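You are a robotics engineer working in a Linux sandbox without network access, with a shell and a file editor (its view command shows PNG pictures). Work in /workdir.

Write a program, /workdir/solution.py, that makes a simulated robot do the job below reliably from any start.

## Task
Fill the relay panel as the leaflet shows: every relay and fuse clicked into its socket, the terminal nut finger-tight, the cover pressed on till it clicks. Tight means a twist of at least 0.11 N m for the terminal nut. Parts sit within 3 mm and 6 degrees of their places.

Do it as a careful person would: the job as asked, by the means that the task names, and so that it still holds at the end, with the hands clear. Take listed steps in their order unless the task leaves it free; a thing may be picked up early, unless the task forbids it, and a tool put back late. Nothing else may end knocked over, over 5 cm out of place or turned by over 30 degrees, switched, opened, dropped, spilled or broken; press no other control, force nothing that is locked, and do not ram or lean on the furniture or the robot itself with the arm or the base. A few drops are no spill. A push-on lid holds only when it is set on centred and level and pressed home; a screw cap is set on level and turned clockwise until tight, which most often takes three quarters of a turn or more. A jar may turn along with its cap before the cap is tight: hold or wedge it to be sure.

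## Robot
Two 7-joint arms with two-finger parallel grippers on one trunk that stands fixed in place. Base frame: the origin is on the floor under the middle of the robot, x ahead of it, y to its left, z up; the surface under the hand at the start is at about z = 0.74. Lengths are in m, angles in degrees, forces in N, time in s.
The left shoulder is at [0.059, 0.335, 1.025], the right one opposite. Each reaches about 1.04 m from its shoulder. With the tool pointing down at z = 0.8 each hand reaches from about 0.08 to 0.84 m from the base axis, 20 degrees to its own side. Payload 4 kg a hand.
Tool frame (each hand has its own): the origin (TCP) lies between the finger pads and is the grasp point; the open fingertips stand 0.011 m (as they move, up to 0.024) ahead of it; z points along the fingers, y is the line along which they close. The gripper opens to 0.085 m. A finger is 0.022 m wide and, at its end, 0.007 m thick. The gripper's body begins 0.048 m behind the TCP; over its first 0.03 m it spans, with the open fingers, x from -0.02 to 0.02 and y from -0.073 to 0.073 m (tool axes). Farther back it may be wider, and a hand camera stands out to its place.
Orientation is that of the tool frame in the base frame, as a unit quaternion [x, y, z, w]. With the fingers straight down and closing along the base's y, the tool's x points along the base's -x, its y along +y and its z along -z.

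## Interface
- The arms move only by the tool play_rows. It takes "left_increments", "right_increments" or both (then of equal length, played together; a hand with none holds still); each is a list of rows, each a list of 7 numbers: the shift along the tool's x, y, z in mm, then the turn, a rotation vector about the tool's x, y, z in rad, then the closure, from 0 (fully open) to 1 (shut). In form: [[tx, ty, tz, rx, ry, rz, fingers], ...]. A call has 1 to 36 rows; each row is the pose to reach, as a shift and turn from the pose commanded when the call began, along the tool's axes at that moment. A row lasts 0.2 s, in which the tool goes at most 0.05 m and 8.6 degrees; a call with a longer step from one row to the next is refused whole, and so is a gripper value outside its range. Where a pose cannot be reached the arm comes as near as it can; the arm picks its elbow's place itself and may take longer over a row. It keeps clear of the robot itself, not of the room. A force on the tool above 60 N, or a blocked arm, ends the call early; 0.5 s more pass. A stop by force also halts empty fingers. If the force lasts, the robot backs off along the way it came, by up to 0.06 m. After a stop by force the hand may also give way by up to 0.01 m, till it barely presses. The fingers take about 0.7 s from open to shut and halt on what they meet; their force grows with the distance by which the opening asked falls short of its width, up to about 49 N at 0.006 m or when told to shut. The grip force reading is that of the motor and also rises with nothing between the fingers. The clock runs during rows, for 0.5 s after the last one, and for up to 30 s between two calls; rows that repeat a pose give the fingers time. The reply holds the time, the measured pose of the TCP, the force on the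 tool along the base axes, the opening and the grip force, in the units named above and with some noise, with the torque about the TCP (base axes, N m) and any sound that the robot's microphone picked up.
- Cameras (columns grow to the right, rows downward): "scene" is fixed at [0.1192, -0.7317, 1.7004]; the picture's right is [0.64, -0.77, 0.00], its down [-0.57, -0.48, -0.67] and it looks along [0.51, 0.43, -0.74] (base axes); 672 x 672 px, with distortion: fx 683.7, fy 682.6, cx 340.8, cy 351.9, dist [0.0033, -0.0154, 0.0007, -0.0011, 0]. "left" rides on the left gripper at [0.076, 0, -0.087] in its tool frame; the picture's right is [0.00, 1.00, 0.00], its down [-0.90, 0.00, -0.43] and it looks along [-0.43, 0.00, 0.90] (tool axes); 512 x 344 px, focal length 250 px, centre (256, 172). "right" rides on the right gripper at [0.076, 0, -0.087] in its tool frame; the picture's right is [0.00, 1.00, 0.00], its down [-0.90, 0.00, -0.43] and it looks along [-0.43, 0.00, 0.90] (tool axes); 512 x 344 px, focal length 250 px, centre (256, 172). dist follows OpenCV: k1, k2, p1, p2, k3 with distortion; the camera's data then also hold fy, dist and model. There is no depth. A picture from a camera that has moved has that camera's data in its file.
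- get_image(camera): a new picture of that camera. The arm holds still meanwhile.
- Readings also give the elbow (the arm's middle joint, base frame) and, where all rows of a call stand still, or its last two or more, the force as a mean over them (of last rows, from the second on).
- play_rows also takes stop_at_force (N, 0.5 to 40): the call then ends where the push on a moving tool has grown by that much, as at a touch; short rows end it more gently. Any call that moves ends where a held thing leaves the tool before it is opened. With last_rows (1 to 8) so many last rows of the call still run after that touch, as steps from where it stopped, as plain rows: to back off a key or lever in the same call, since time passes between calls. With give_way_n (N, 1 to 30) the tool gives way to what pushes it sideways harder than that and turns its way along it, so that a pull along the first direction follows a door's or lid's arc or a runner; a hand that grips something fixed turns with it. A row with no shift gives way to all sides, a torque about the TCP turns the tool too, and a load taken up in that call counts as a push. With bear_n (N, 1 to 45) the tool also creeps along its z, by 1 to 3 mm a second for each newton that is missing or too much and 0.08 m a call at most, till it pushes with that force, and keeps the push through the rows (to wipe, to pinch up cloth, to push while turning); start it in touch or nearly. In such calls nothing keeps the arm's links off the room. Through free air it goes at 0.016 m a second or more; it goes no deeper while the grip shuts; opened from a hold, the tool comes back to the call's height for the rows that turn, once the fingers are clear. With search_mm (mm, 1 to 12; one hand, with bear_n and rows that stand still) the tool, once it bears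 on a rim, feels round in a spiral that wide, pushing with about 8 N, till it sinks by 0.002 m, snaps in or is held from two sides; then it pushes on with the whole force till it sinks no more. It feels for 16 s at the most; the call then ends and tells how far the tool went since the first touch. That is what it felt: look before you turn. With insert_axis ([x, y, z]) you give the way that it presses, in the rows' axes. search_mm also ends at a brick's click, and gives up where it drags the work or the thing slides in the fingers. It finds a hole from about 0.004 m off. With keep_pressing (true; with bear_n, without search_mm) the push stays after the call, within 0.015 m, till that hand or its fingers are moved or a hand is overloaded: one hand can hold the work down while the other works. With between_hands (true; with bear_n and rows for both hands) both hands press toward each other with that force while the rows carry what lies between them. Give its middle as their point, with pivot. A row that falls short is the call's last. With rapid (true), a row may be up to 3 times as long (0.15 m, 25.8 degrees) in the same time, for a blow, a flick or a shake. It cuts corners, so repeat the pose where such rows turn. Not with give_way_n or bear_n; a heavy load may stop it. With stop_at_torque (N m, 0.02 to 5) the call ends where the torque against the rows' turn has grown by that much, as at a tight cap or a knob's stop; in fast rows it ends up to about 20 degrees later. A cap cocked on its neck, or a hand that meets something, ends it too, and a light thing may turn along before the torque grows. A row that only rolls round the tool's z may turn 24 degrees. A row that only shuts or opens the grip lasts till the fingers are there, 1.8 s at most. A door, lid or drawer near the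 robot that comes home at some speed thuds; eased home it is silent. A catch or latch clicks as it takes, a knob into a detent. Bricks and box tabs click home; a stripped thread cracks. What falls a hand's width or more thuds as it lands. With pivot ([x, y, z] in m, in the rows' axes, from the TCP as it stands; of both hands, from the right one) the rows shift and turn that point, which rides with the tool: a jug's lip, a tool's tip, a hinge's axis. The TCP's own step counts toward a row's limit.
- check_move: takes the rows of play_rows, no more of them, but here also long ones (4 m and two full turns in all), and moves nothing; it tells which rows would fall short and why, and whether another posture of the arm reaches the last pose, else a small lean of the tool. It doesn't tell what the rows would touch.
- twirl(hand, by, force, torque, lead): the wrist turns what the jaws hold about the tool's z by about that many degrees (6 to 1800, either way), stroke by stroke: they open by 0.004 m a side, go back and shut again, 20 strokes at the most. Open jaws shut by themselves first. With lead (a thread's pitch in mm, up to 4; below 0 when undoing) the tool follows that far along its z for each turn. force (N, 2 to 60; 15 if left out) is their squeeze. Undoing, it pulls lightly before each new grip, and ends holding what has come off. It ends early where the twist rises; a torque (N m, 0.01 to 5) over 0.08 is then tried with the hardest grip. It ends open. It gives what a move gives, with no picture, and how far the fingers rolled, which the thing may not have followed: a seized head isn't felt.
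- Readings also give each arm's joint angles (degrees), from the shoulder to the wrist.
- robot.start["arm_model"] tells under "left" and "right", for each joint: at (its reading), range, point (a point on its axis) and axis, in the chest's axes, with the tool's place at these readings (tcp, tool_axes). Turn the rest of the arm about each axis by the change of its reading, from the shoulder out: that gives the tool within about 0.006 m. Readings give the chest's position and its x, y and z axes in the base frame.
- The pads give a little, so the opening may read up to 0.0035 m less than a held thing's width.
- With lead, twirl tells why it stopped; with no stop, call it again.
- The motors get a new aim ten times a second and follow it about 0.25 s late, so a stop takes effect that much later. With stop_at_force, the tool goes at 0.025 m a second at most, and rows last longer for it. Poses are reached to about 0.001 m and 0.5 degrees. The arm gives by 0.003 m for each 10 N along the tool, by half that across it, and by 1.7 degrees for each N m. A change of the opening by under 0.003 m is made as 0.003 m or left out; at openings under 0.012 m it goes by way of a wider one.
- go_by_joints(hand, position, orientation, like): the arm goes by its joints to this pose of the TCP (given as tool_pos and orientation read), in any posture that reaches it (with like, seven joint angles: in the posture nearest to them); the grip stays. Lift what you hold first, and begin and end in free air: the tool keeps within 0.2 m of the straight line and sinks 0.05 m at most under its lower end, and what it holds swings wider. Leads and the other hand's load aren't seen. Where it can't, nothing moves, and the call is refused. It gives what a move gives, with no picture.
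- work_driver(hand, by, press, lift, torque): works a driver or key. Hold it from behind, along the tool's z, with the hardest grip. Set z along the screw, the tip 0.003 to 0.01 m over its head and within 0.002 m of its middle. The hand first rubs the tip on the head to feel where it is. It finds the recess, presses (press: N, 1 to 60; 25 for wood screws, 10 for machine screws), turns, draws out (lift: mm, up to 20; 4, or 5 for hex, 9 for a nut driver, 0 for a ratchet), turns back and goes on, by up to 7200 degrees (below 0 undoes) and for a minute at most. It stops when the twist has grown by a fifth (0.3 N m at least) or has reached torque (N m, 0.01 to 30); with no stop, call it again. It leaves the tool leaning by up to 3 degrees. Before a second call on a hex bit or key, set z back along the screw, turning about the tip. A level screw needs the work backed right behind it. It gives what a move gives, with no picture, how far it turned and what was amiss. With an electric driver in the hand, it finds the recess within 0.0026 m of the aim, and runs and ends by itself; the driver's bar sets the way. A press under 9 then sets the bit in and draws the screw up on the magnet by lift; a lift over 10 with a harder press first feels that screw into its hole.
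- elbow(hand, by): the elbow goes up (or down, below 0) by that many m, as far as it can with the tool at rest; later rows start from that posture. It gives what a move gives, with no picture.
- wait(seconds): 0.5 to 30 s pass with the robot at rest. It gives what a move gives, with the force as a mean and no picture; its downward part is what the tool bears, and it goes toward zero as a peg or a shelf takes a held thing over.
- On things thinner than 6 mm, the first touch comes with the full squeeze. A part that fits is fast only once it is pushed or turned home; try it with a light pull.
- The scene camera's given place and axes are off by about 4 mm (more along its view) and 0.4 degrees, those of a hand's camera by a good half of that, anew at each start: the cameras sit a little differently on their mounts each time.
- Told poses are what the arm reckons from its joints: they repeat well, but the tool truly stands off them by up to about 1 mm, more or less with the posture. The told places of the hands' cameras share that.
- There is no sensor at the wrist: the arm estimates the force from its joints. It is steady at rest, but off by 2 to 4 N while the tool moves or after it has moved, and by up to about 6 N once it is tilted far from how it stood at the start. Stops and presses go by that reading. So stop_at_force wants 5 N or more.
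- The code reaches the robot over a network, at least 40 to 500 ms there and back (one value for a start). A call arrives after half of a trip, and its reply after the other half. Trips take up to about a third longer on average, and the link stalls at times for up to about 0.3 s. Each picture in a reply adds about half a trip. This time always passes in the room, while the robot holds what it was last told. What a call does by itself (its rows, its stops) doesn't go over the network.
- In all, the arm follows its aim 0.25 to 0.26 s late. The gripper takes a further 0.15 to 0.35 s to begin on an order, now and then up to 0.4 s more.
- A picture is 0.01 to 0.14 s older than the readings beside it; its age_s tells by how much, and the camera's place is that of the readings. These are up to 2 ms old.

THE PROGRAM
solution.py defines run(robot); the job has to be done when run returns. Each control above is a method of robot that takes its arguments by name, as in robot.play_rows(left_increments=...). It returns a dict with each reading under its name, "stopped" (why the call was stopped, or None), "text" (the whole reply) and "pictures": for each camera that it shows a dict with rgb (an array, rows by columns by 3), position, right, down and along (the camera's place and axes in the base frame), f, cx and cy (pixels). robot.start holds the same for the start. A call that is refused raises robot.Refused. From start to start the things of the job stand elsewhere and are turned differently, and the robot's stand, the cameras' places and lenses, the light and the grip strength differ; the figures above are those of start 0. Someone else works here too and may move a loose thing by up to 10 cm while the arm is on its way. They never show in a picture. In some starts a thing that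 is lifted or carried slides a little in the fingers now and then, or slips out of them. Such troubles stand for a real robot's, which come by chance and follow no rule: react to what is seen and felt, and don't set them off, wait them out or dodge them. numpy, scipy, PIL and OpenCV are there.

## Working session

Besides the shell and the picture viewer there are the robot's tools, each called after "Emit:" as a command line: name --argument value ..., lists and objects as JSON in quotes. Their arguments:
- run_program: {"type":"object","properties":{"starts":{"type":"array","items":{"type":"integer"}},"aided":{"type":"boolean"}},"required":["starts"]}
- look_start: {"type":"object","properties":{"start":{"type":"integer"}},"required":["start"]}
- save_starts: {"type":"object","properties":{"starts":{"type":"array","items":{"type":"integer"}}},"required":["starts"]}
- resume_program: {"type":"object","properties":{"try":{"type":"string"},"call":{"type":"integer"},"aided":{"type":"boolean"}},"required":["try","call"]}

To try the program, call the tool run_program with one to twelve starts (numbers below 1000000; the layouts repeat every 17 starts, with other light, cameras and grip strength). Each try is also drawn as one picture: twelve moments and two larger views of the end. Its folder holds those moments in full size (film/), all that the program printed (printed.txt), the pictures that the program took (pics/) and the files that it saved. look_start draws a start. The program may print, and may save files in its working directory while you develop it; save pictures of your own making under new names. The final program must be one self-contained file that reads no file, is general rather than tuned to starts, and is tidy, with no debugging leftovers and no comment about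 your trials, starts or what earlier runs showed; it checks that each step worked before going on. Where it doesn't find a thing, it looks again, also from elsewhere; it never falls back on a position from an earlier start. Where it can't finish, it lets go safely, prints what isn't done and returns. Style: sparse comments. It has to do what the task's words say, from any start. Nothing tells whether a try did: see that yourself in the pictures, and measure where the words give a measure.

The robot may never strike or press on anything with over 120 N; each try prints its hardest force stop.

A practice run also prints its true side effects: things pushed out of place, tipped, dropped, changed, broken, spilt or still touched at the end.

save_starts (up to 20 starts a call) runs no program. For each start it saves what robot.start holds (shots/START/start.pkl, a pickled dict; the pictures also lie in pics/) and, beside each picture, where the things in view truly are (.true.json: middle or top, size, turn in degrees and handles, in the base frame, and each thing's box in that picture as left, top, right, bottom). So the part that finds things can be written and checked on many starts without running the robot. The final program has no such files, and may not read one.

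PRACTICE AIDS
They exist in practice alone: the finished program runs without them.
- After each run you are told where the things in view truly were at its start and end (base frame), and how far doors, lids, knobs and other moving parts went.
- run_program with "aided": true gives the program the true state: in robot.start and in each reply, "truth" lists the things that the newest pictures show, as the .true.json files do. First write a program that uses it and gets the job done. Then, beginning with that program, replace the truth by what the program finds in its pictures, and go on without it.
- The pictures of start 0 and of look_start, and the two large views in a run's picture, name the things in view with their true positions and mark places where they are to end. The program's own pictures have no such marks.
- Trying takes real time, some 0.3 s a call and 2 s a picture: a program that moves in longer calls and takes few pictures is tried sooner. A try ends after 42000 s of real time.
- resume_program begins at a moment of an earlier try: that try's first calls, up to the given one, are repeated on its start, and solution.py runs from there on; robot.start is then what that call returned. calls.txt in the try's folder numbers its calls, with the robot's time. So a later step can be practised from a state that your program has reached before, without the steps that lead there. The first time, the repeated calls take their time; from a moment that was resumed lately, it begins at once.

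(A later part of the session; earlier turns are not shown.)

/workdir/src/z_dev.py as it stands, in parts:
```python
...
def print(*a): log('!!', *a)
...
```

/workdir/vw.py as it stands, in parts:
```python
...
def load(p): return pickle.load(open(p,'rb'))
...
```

View /workdir/v/chk.png

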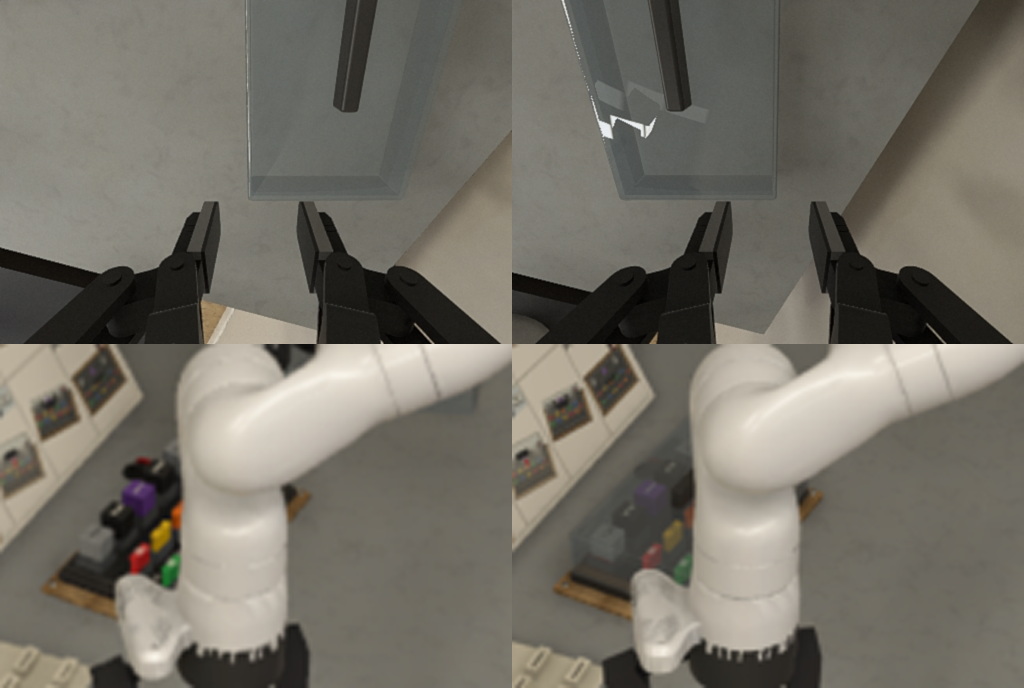

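Emit:
run_program --starts '[409,412,415]'

```text
start 409: the program ran to its end; ended at 792 s after 385 calls; force stops 0; side effects: none; picture: runs/039_start409/film.png
truly, at the start (base frame, m): grey panel relay middle [0.759, 0.407, 0.754], turned -154.0 degrees; black panel relay middle [0.676, 0.57, 0.754], turned -76.0 degrees; purple panel relay middle [0.747, 0.531, 0.754], turned 173.0 degrees; black panel relay middle [0.431, 0.478, 0.754], turned 156.0 degrees; grey panel relay middle [0.721, 0.064, 0.756], turned -97.0 degrees; green thirty amp fuse middle [0.423, 0.066, 0.744], turned 111.0 degrees; blue sixty amp fuse middle [0.578, 0.217, 0.749], turned -48.0 degrees; yellow twenty amp fuse middle [0.503, 0.301, 0.744], turned -66.0 degrees; red fifty amp fuse middle [0.415, 0.197, 0.744], turned -134.0 degrees; orange forty amp fuse middle [0.662, 0.504, 0.744], turned 116.0 degrees; red fifty amp fuse middle [0.383, 0.379, 0.744], turned 72.0 degrees; yellow twenty amp fuse middle [0.73, 0.204, 0.744], turned 104.0 degrees; orange forty amp fuse middle [0.396, 0.137, 0.744], turned 131.0 degrees; green thirty amp fuse middle [0.573, 0.268, 0.765], turned -31.0 degrees; blue sixty amp fuse middle [0.729, 0.15, 0.744], turned 39.0 degrees; terminal nut middle [0.462, -0.128, 0.749], turned -159.0 degrees
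truly, at the end (base frame, m): grey panel relay middle [0.667, -0.038, 0.791], turned 90.0 degrees; black panel relay middle [0.666, 0.009, 0.791], turned 90.0 degrees; purple panel relay middle [0.666, 0.055, 0.79], turned 90.0 degrees; black panel relay middle [0.666, 0.101, 0.79], turned 90.0 degrees; grey panel relay middle [0.666, 0.146, 0.791], turned -90.0 degrees; green thirty amp fuse middle [0.423, 0.066, 0.744], turned 111.0 degrees; blue sixty amp fuse middle [0.578, 0.217, 0.749], turned -48.0 degrees; yellow twenty amp fuse middle [0.503, 0.301, 0.744], turned -66.0 degrees; red fifty amp fuse middle [0.612, 0.146, 0.788], turned 90.0 degrees; orange forty amp fuse middle [0.662, 0.504, 0.744], turned 116.0 degrees; red fifty amp fuse middle [0.383, 0.379, 0.744], turned 72.0 degrees; yellow twenty amp fuse middle [0.73, 0.204, 0.744], turned 104.0 degrees; orange forty amp fuse middle [0.396, 0.137, 0.744], turned 131.0 degrees; green thirty amp fuse middle [0.573, 0.268, 0.765], turned -31.0 degrees; blue sixty amp fuse middle [0.729, 0.15, 0.744], turned 39.0 degrees; terminal nut middle [0.462, -0.128, 0.749], turned -159.0 degrees
seated 6 clock 792 real 533 cpu 32

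start 412: the program ran to its end; ended at 685 s after 329 calls; force stops 0; side effects: none; picture: runs/039_start412/film.png
truly, at the start (base frame, m): grey panel relay middle [0.737, -0.126, 0.754], turned -22.0 degrees; black panel relay middle [0.661, 0.242, 0.754], turned -162.0 degrees; purple panel relay middle [0.722, 0.152, 0.759], turned -26.0 degrees; black panel relay middle [0.678, 0.298, 0.754], turned -169.0 degrees; grey panel relay middle [0.444, 0.098, 0.754], turned 136.0 degrees; green thirty amp fuse middle [0.839, 0.119, 0.744], turned -74.0 degrees; blue sixty amp fuse middle [0.732, 0.009, 0.744], turned 117.0 degrees; yellow twenty amp fuse middle [0.731, -0.065, 0.744], turned 119.0 degrees; red fifty amp fuse middle [0.506, -0.152, 0.744], turned 99.0 degrees; orange forty amp fuse middle [0.343, -0.08, 0.744], turned -98.0 degrees; red fifty amp fuse middle [0.727, -0.218, 0.744], turned 177.0 degrees; yellow twenty amp fuse middle [0.397, 0.262, 0.744], turned 46.0 degrees; orange forty amp fuse middle [0.499, -0.058, 0.744], turned 41.0 degrees; green thirty amp fuse middle [0.473, 0.018, 0.744], turned 134.0 degrees; blue sixty amp fuse middle [0.875, 0.057, 0.744], turned -40.0 degrees; terminal nut middle [0.462, -0.164, 0.749], turned 46.0 degrees
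truly, at the end (base frame, m): grey panel relay middle [0.666, -0.287, 0.79], turned 90.0 degrees; black panel relay middle [0.666, -0.149, 0.79], turned 90.0 degrees; purple panel relay middle [0.666, -0.196, 0.79], turned 90.0 degrees; black panel relay middle [0.666, -0.242, 0.791], turned 90.0 degrees; grey panel relay middle [0.666, -0.103, 0.791], turned -90.0 degrees; green thirty amp fuse middle [0.839, 0.119, 0.744], turned -74.0 degrees; blue sixty amp fuse middle [0.732, 0.009, 0.744], turned 117.0 degrees; yellow twenty amp fuse middle [0.731, -0.065, 0.744], turned 119.0 degrees; red fifty amp fuse middle [0.612, -0.104, 0.788], turned 90.0 degrees; orange forty amp fuse middle [0.343, -0.08, 0.744], turned -98.0 degrees; red fifty amp fuse middle [0.727, -0.218, 0.744], turned 177.0 degrees; yellow twenty amp fuse middle [0.397, 0.262, 0.744], turned 46.0 degrees; orange forty amp fuse middle [0.499, -0.058, 0.744], turned 41.0 degrees; green thirty amp fuse middle [0.445, 0.06, 0.744], turned 133.0 degrees; blue sixty amp fuse middle [0.875, 0.057, 0.744], turned -40.0 degrees; terminal nut middle [0.462, -0.164, 0.749], turned 46.0 degrees
seated 6 clock 685 real 457 cpu 28

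start 415: the program ran to its end; ended at 616 s after 325 calls; force stops 0; side effects: none; picture: runs/039_start415/film.png
truly, at the start (base frame, m): grey panel relay middle [0.671, 0.371, 0.754], turned 59.0 degrees; black panel relay middle [0.524, 0.376, 0.754], turned -28.0 degrees; purple panel relay middle [0.732, 0.098, 0.754], turned 111.0 degrees; black panel relay middle [0.508, 0.152, 0.758], turned 164.0 degrees; grey panel relay middle [0.764, 0.313, 0.754], turned -74.0 degrees; green thirty amp fuse middle [0.866, 0.173, 0.744], turned 48.0 degrees; blue sixty amp fuse middle [0.361, 0.112, 0.744], turned -122.0 degrees; yellow twenty amp fuse middle [0.701, 0.174, 0.75], turned 104.0 degrees; red fifty amp fuse middle [0.505, -0.089, 0.744], turned -71.0 degrees; orange forty amp fuse middle [0.696, 0.232, 0.751], turned -94.0 degrees; red fifty amp fuse middle [0.76, -0.043, 0.744], turned -115.0 degrees; yellow twenty amp fuse middle [0.466, 0.291, 0.744], turned -154.0 degrees; orange forty amp fuse middle [0.428, -0.015, 0.744], turned -86.0 degrees; green thirty amp fuse middle [0.759, 0.201, 0.744], turned 66.0 degrees; blue sixty amp fuse middle [0.476, -0.008, 0.744], turned 132.0 degrees; terminal nut middle [0.744, -0.26, 0.749], turned 151.0 degrees
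truly, at the end (base frame, m): grey panel relay middle [0.666, -0.004, 0.79], turned 90.0 degrees; black panel relay middle [0.666, -0.049, 0.79], turned 90.0 degrees; purple panel relay middle [0.666, -0.095, 0.791], turned 90.0 degrees; black panel relay middle [0.666, -0.141, 0.79], turned 90.0 degrees; green thirty amp fuse middle [0.866, 0.173, 0.744], turned 48.0 degrees; blue sixty amp fuse middle [0.361, 0.112, 0.744], turned -122.0 degrees; yellow twenty amp fuse middle [0.701, 0.174, 0.75], turned 104.0 degrees; red fifty amp fuse middle [0.612, -0.004, 0.788], turned 90.0 degrees; orange forty amp fuse middle [0.696, 0.232, 0.751], turned -94.0 degrees; red fifty amp fuse middle [0.76, -0.043, 0.744], turned -115.0 degrees; yellow twenty amp fuse middle [0.466, 0.291, 0.744], turned -154.0 degrees; orange forty amp fuse middle [0.428, -0.015, 0.744], turned -86.0 degrees; green thirty amp fuse middle [0.759, 0.201, 0.744], turned 66.0 degrees; blue sixty amp fuse middle [0.476, -0.008, 0.744], turned 132.0 degrees; relay panel cover middle [0.517, -0.445, 0.778], turned 30.0 degrees; fuse and relay holder middle [0.61, 0.2, 0.75], turned -90.0 degrees
seated 6 clock 616 real 418 cpu 27
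```

```bash
cd /workdir && cp final_v4.py solution.py && grep -n "!!\|REFUSED\|detour" runs/039_*/log.txt | cut -c1-170 | head -60; grep -c "no clear way" runs/0[23]*/log.txt | grep -v ":0"
```

```text
runs/039_start409/log.txt:14:  92  213.0   note detour=[ 0.39 -0.08  0.91]
runs/039_start409/log.txt:15:  94  216.6   REFUSED go_by_joints it found no way there; nothing moved
runs/039_start409/log.txt:16:  96  221.4   REFUSED go_by_joints it found no way there; nothing moved
runs/039_start409/log.txt:17:  97  221.4   REFUSED go_by_joints it found no way there; nothing moved
runs/039_start409/log.txt:18: 100  226.3   REFUSED go_by_joints it found no way there; nothing moved
runs/039_start409/log.txt:19: 104  231.1   note detour=[ 0.46 -0.08  0.91]
runs/039_start409/log.txt:20: 104  231.1   note detour=[ 0.44 -0.25  1.  ]
runs/039_start409/log.txt:21: 104  231.1   note detour=[ 0.44 -0.25  1.  ]
runs/039_start409/log.txt:22: 104  231.1   note detour=[ 0.44 -0.25  1.  ]
runs/039_start409/log.txt:23: 104  231.1   note detour=[ 0.46 -0.08  0.91]
runs/039_start409/log.txt:24: 106  240.2   REFUSED go_by_joints it found no way there; nothing moved
runs/039_start409/log.txt:25: 108  244.8   REFUSED go_by_joints it found no way there; nothing moved
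runs/039_start409/log.txt:30: 121  265.4    note detour=[0.66 0.15 0.87]
runs/039_start409/log.txt:31: 121  265.4    note detour=[ 0.44 -0.25  0.88]
runs/039_start409/log.txt:41: 131  294.4   note detour=[ 0.29 -0.48  1.02]
runs/039_start409/log.txt:43: 152  329.9  !! Setback: the fingers did not get the black relay (opening 0 mm).
runs/039_start409/log.txt:63: 192  415.7   note detour=[ 0.29 -0.48  1.02]
runs/039_start409/log.txt:80: 237  498.5   note detour=[ 0.29 -0.48  1.02]
runs/039_start412/log.txt:42: 155  344.5   note detour=[0.46 0.02 0.86]
runs/039_start412/log.txt:47: 173  377.9    note detour=[ 0.66 -0.2   0.87]
runs/039_start415/log.txt:48: 178  335.0  !! Setback: the purple relay has slid in the fingers.
runs/039_start415/log.txt:82: 255  489.0   REFUSED go_by_joints it found no way there; nothing moved
runs/039_start415/log.txt:83: 256  489.0   REFUSED go_by_joints it found no way there; nothing moved
runs/022_start9/log.txt:3
runs/023_start11/log.txt:3
runs/023_start3/log.txt:3
runs/030_start344/log.txt:3
runs/033_start151/log.txt:1
runs/035_start313/log.txt:6
```

```bash
cd /workdir && sed -n 8,34p runs/039_start409/log.txt | cut -c1-170; sed -n 76,88p runs/039_start415/log.txt | cut -c1-170; python - <<'E'
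import pickle, numpy as np
for run,a,b in (('039_start409',88,114),('039_start415',251,260)):
    start,L=pickle.load(open(f'runs/{run}/record.pkl','rb'))
    for i,(n,kw,r) in enumerate(L):
        if a<=i<=b:
            if isinstance(r,str): print(i+1,'REFUSED',kw['hand'],np.round(kw['position'],2),np.round(kw['like']))
            elif n!='get_image': print(i+1,n,kw.get('hand') or [k[:-11] for k in kw if 'incr' in k],'R',np.round(r['right_tool_pos'],2),np.round(r['right_joint angles']),'L',np.round(r['left_tool_pos'],2))
E
for f in runs/033_start151 runs/030_start344 runs/023_start11; do grep -B8 -m1 "no clear way" $f/log.txt | cut -c1-150; done
```

```text
  70  174.1   close_on -> 29.2 F[-0.8  0.9  2.6]
  72  176.8  hand_over right
  80  190.5   measure_load -> grey relay at [ 0.46  -0.006  0.8  ] q0.28 tilt38 in hand [ 5.1  0.  22.7] 77.8
  84  197.3   close_on -> 28.8 F[-1.1 -1.2  3. ]
  88  199.9   measure_load -> grey relay at [0.459 0.001 0.808] q0.37 tilt142 in hand [-0.6  0.  24.9] 179.9
  89  201.7  hand_over left
  92  213.0   note detour=[ 0.39 -0.08  0.91]
  94  216.6   REFUSED go_by_joints it found no way there; nothing moved
  96  221.4   REFUSED go_by_joints it found no way there; nothing moved
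  97  221.4   REFUSED go_by_joints it found no way there; nothing moved
 100  226.3   REFUSED go_by_joints it found no way there; nothing moved
 104  231.1   note detour=[ 0.46 -0.08  0.91]
 104  231.1   note detour=[ 0.44 -0.25  1.  ]
 104  231.1   note detour=[ 0.44 -0.25  1.  ]
 104  231.1   note detour=[ 0.44 -0.25  1.  ]
 104  231.1   note detour=[ 0.46 -0.08  0.91]
 106  240.2   REFUSED go_by_joints it found no way there; nothing moved
 108  244.8   REFUSED go_by_joints it found no way there; nothing moved
 111  250.1   measure_load -> grey relay at [0.46  0.001 0.929] q0.18 tilt103 in hand [-1.2  0.  25.3] 177.8
 115  256.9   close_on -> 28.4 F[1.9 2.5 1.3]
 119  259.3   measure_load -> grey relay at [0.459 0.    0.929] q0.28 tilt103 in hand [-1.8  0.  22.4] 16.4
 120  261.1  insert right
 121  265.4    note detour=[0.66 0.15 0.87]
 121  265.4    note detour=[ 0.44 -0.25  0.88]
 124  276.9    note moved=1.9809 by=0
 124  276.9   line_up -> correction [-0.4 -0.1 -0. ]
 127  282.3   feel -> short 10.3 [ 0.5  0.2 10.3]
 240  466.6 fit ==== grey relay
 240  466.6  plan -> grey relay at [0.763 0.313 0.754] q0.35 tilt88 left pass c1.1 w28 o44 lean2
 240  466.6  pick grey relay
 248  478.6   plan -> grey relay at [0.763 0.312 0.754] q0.40 tilt91 left pass c0.9 w28 o44 lean2
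 252  486.2   close_on -> 28.3 F[-1.1 -1.4  0.6]
 254  489.0  hand_over left
 255  489.0   REFUSED go_by_joints it found no way there; nothing moved
 256  489.0   REFUSED go_by_joints it found no way there; nothing moved
 265  505.4   measure_load -> grey relay at [0.46  0.002 0.811] q0.35 tilt46 in hand [-5.7  0.  18.3] 90.9
 269  512.4   close_on -> 28.3 F[ 0.6  0.6 -0.2]
 273  514.8   measure_load -> grey relay at [0.461 0.002 0.81 ] q0.33 tilt46 in hand [ 0.5  0.  21.1] 0.1
 274  516.5  insert right
 275  520.1    note height=0.9
89 play_rows ['left'] R [ 0.46 -0.05  0.87] [ -6.  37. -25. 112. -48.  33. -62.] L [0.46 0.04 0.86]
90 go_by_joints right R [ 0.29 -0.48  1.02] [-60.  -2. -25. 113.  -1.  68.  -5.] L [0.46 0.04 0.86]
91 go_by_joints left R [ 0.29 -0.48  1.02] [-60.  -2. -25. 113.  -1.  68.  -5.] L [0.46 0.02 0.94]
93 go_by_joints right R [ 0.44 -0.25  1.  ] [-13.  17. -32.  99.   9.  68. -38.] L [0.46 0.02 0.94]
94 REFUSED right [ 0.39 -0.08  0.91] [-37.  89. -30. 132. -86.  67. 119.]
95 go_by_joints right R [ 0.3  -0.11  0.92] [-25.  53. -31. 115. -38.  67.  40.] L [0.46 0.02 0.94]
96 REFUSED right [ 0.39 -0.08  0.91] [-37.  89. -30. 132. -86.  67. 119.]
97 REFUSED right [ 0.33 -0.07  0.94] [-31.  71. -31. 124. -62.  67.  80.]
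98 go_by_joints right R [ 0.31 -0.08  0.93] [-28.  63. -31. 119. -50.  67.  60.] L [0.46 0.02 0.94]
99 go_by_joints right R [ 0.33 -0.07  0.94] [  4.  65.  14. 125. -73. 108.  96.] L [0.46 0.02 0.94]
100 REFUSED right [ 0.39 -0.08  0.91] [-37.  89. -30. 132. -86.  67. 119.]
101 go_by_joints right R [ 0.35 -0.07  0.89] [-17.  77.  -9. 128. -79.  87. 107.] L [0.46 0.02 0.94]
102 go_by_joints right R [ 0.39 -0.08  0.91] [ -7.  80.   1. 133. -90. 108. 120.] L [0.46 0.02 0.94]
103 play_rows ['right'] R [ 0.39 -0.08  0.91] [ -7.  80.   1. 133. -90. 108. 120.] L [0.46 0.02 0.94]
105 go_by_joints right R [ 0.44 -0.25  1.  ] [-11.  16. -29.  99.   8.  68. -36.] L [0.46 0.02 0.94]
106 REFUSED right [ 0.46 -0.08  0.91] [-33.  83. -30. 122. -86.  72. 105.]
107 go_by_joints right R [ 0.33 -0.1   0.93] [-22.  50. -30. 110. -39.  70.  34.] L [0.46 0.02 0.94]
108 REFUSED right [ 0.46 -0.08  0.91] [-33.  83. -30. 122. -86.  72. 105.]
109 go_by_joints right R [ 0.38 -0.07  0.94] [-28.  67. -30. 116. -62.  70.  68.] L [0.46 0.02 0.94]
110 go_by_joints right R [ 0.46 -0.08  0.91] [-14.  76.  -8. 122. -93.  98. 105.] L [0.46 0.02 0.94]
112 play_rows ['right'] R [ 0.44 -0.07  0.91] [-13.  75.  -9. 127. -95.  96. 109.] L [0.46 0.02 0.94]
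113 play_rows ['right'] R [ 0.45 -0.05  0.92] [-11.  75. -10. 126. -97.  96. 108.] L [0.46 0.02 0.94]
114 play_rows ['right'] R [ 0.45 -0.03  0.92] [  -8.   74.  -13.  126. -102.   94.  107.] L [0.46 0.02 0.94]
115 play_rows ['right'] R [ 0.45 -0.03  0.92] [  -8.   74.  -13.  126. -102.   94.  107.] L [0.46 0.02 0.94]
252 play_rows ['left'] R [ 0.29 -0.48  1.02] [-60.  -2. -26. 113.  -1.  69.   0.] L [0.76 0.31 0.77]
253 play_rows ['left'] R [ 0.29 -0.48  1.02] [-60.  -2. -26. 113.  -1.  69.   0.] L [0.76 0.31 0.79]
254 play_rows ['left'] R [ 0.29 -0.48  1.02] [-60.  -2. -26. 113.  -1.  69.   0.] L [0.76 0.32 0.84]
255 REFUSED left [0.46 0.01 0.82] [ -7.  48. -30. 113. -62.  25. -45.]
256 REFUSED left [0.63 0.05 0.85] [ -6.  60. -30.  68. -18.  57.  10.]
257 go_by_joints left R [ 0.29 -0.48  1.02] [-60.  -2. -26. 113.  -1.  69.   0.] L [0.71 0.16 0.83]
258 go_by_joints left R [ 0.29 -0.48  1.02] [-60.  -2. -26. 113.  -1.  69.   0.] L [0.63 0.05 0.84]
259 go_by_joints left R [ 0.29 -0.48  1.02] [-60.  -2. -26. 113.  -1.  69.   0.] L [0.46 0.01 0.82]
261 go_by_joints right R [ 0.41 -0.07  0.88] [-15.  36. -30. 122. -59.  32.  44.] L [0.46 0.01 0.82]
 450  902.1   close_on -> 30.0 F[-0.2  0.1  0.8]
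 451  903.8   feel -> short 1.2 [0.2 0.4 1.1]
 452  905.0  hand_over left
 459  922.1   measure_load -> green fuse at [0.459 0.    0.801] q0.17 tilt38 err [ 0.4 -1.6 -0.6] t40 in hand [-0.7  0.  25.6] 78.0
 459  922.1   note detour=[ 0.46 -0.04  0.86]
 461  930.7   note detour=[ 0.46 -0.04  0.86]
 462  936.2   note detour=[ 0.46 -0.04  0.86]
 463  946.1   note detour=[ 0.46 -0.04  0.86]
 463  946.1  !! Setback: the right arm finds no clear way.
 167  316.3   plan -> purple relay at [0.722 0.151 0.759] q0.64 tilt177 err [-0.4 -0.6 -0.3] t180 left pass c2.2 w28 o44 lean8
 171  324.2   close_on -> 28.0 F[ 1.6  2.3 -1.3]
 173  326.9  hand_over left
 173  326.9   note detour=[0.46 0.02 0.88]
 176  336.8   note detour=[ 0.42 -0.09  0.86]
 177  340.3   note detour=[ 0.42 -0.09  0.86]
 178  345.8   note detour=[ 0.42 -0.09  0.86]
 179  355.7   note detour=[ 0.42 -0.09  0.86]
 179  355.7  !! Setback: the right arm finds no clear way.
 839 1642.2  hand_over left
 839 1642.2   note height=0.9
 843 1654.3   REFUSED go_by_joints it found no way there; nothing moved
 845 1658.5   REFUSED go_by_joints it found no way there; nothing moved
 849 1666.0   note detour=[ 0.46 -0.08  0.91]
 849 1666.0   note detour=[ 0.44 -0.25  1.  ]
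 849 1666.0   note detour=[ 0.44 -0.25  1.  ]
 849 1666.0   note detour=[ 0.44 -0.25  1.  ]
 849 1666.0  !! Setback: the right arm finds no clear way.
```

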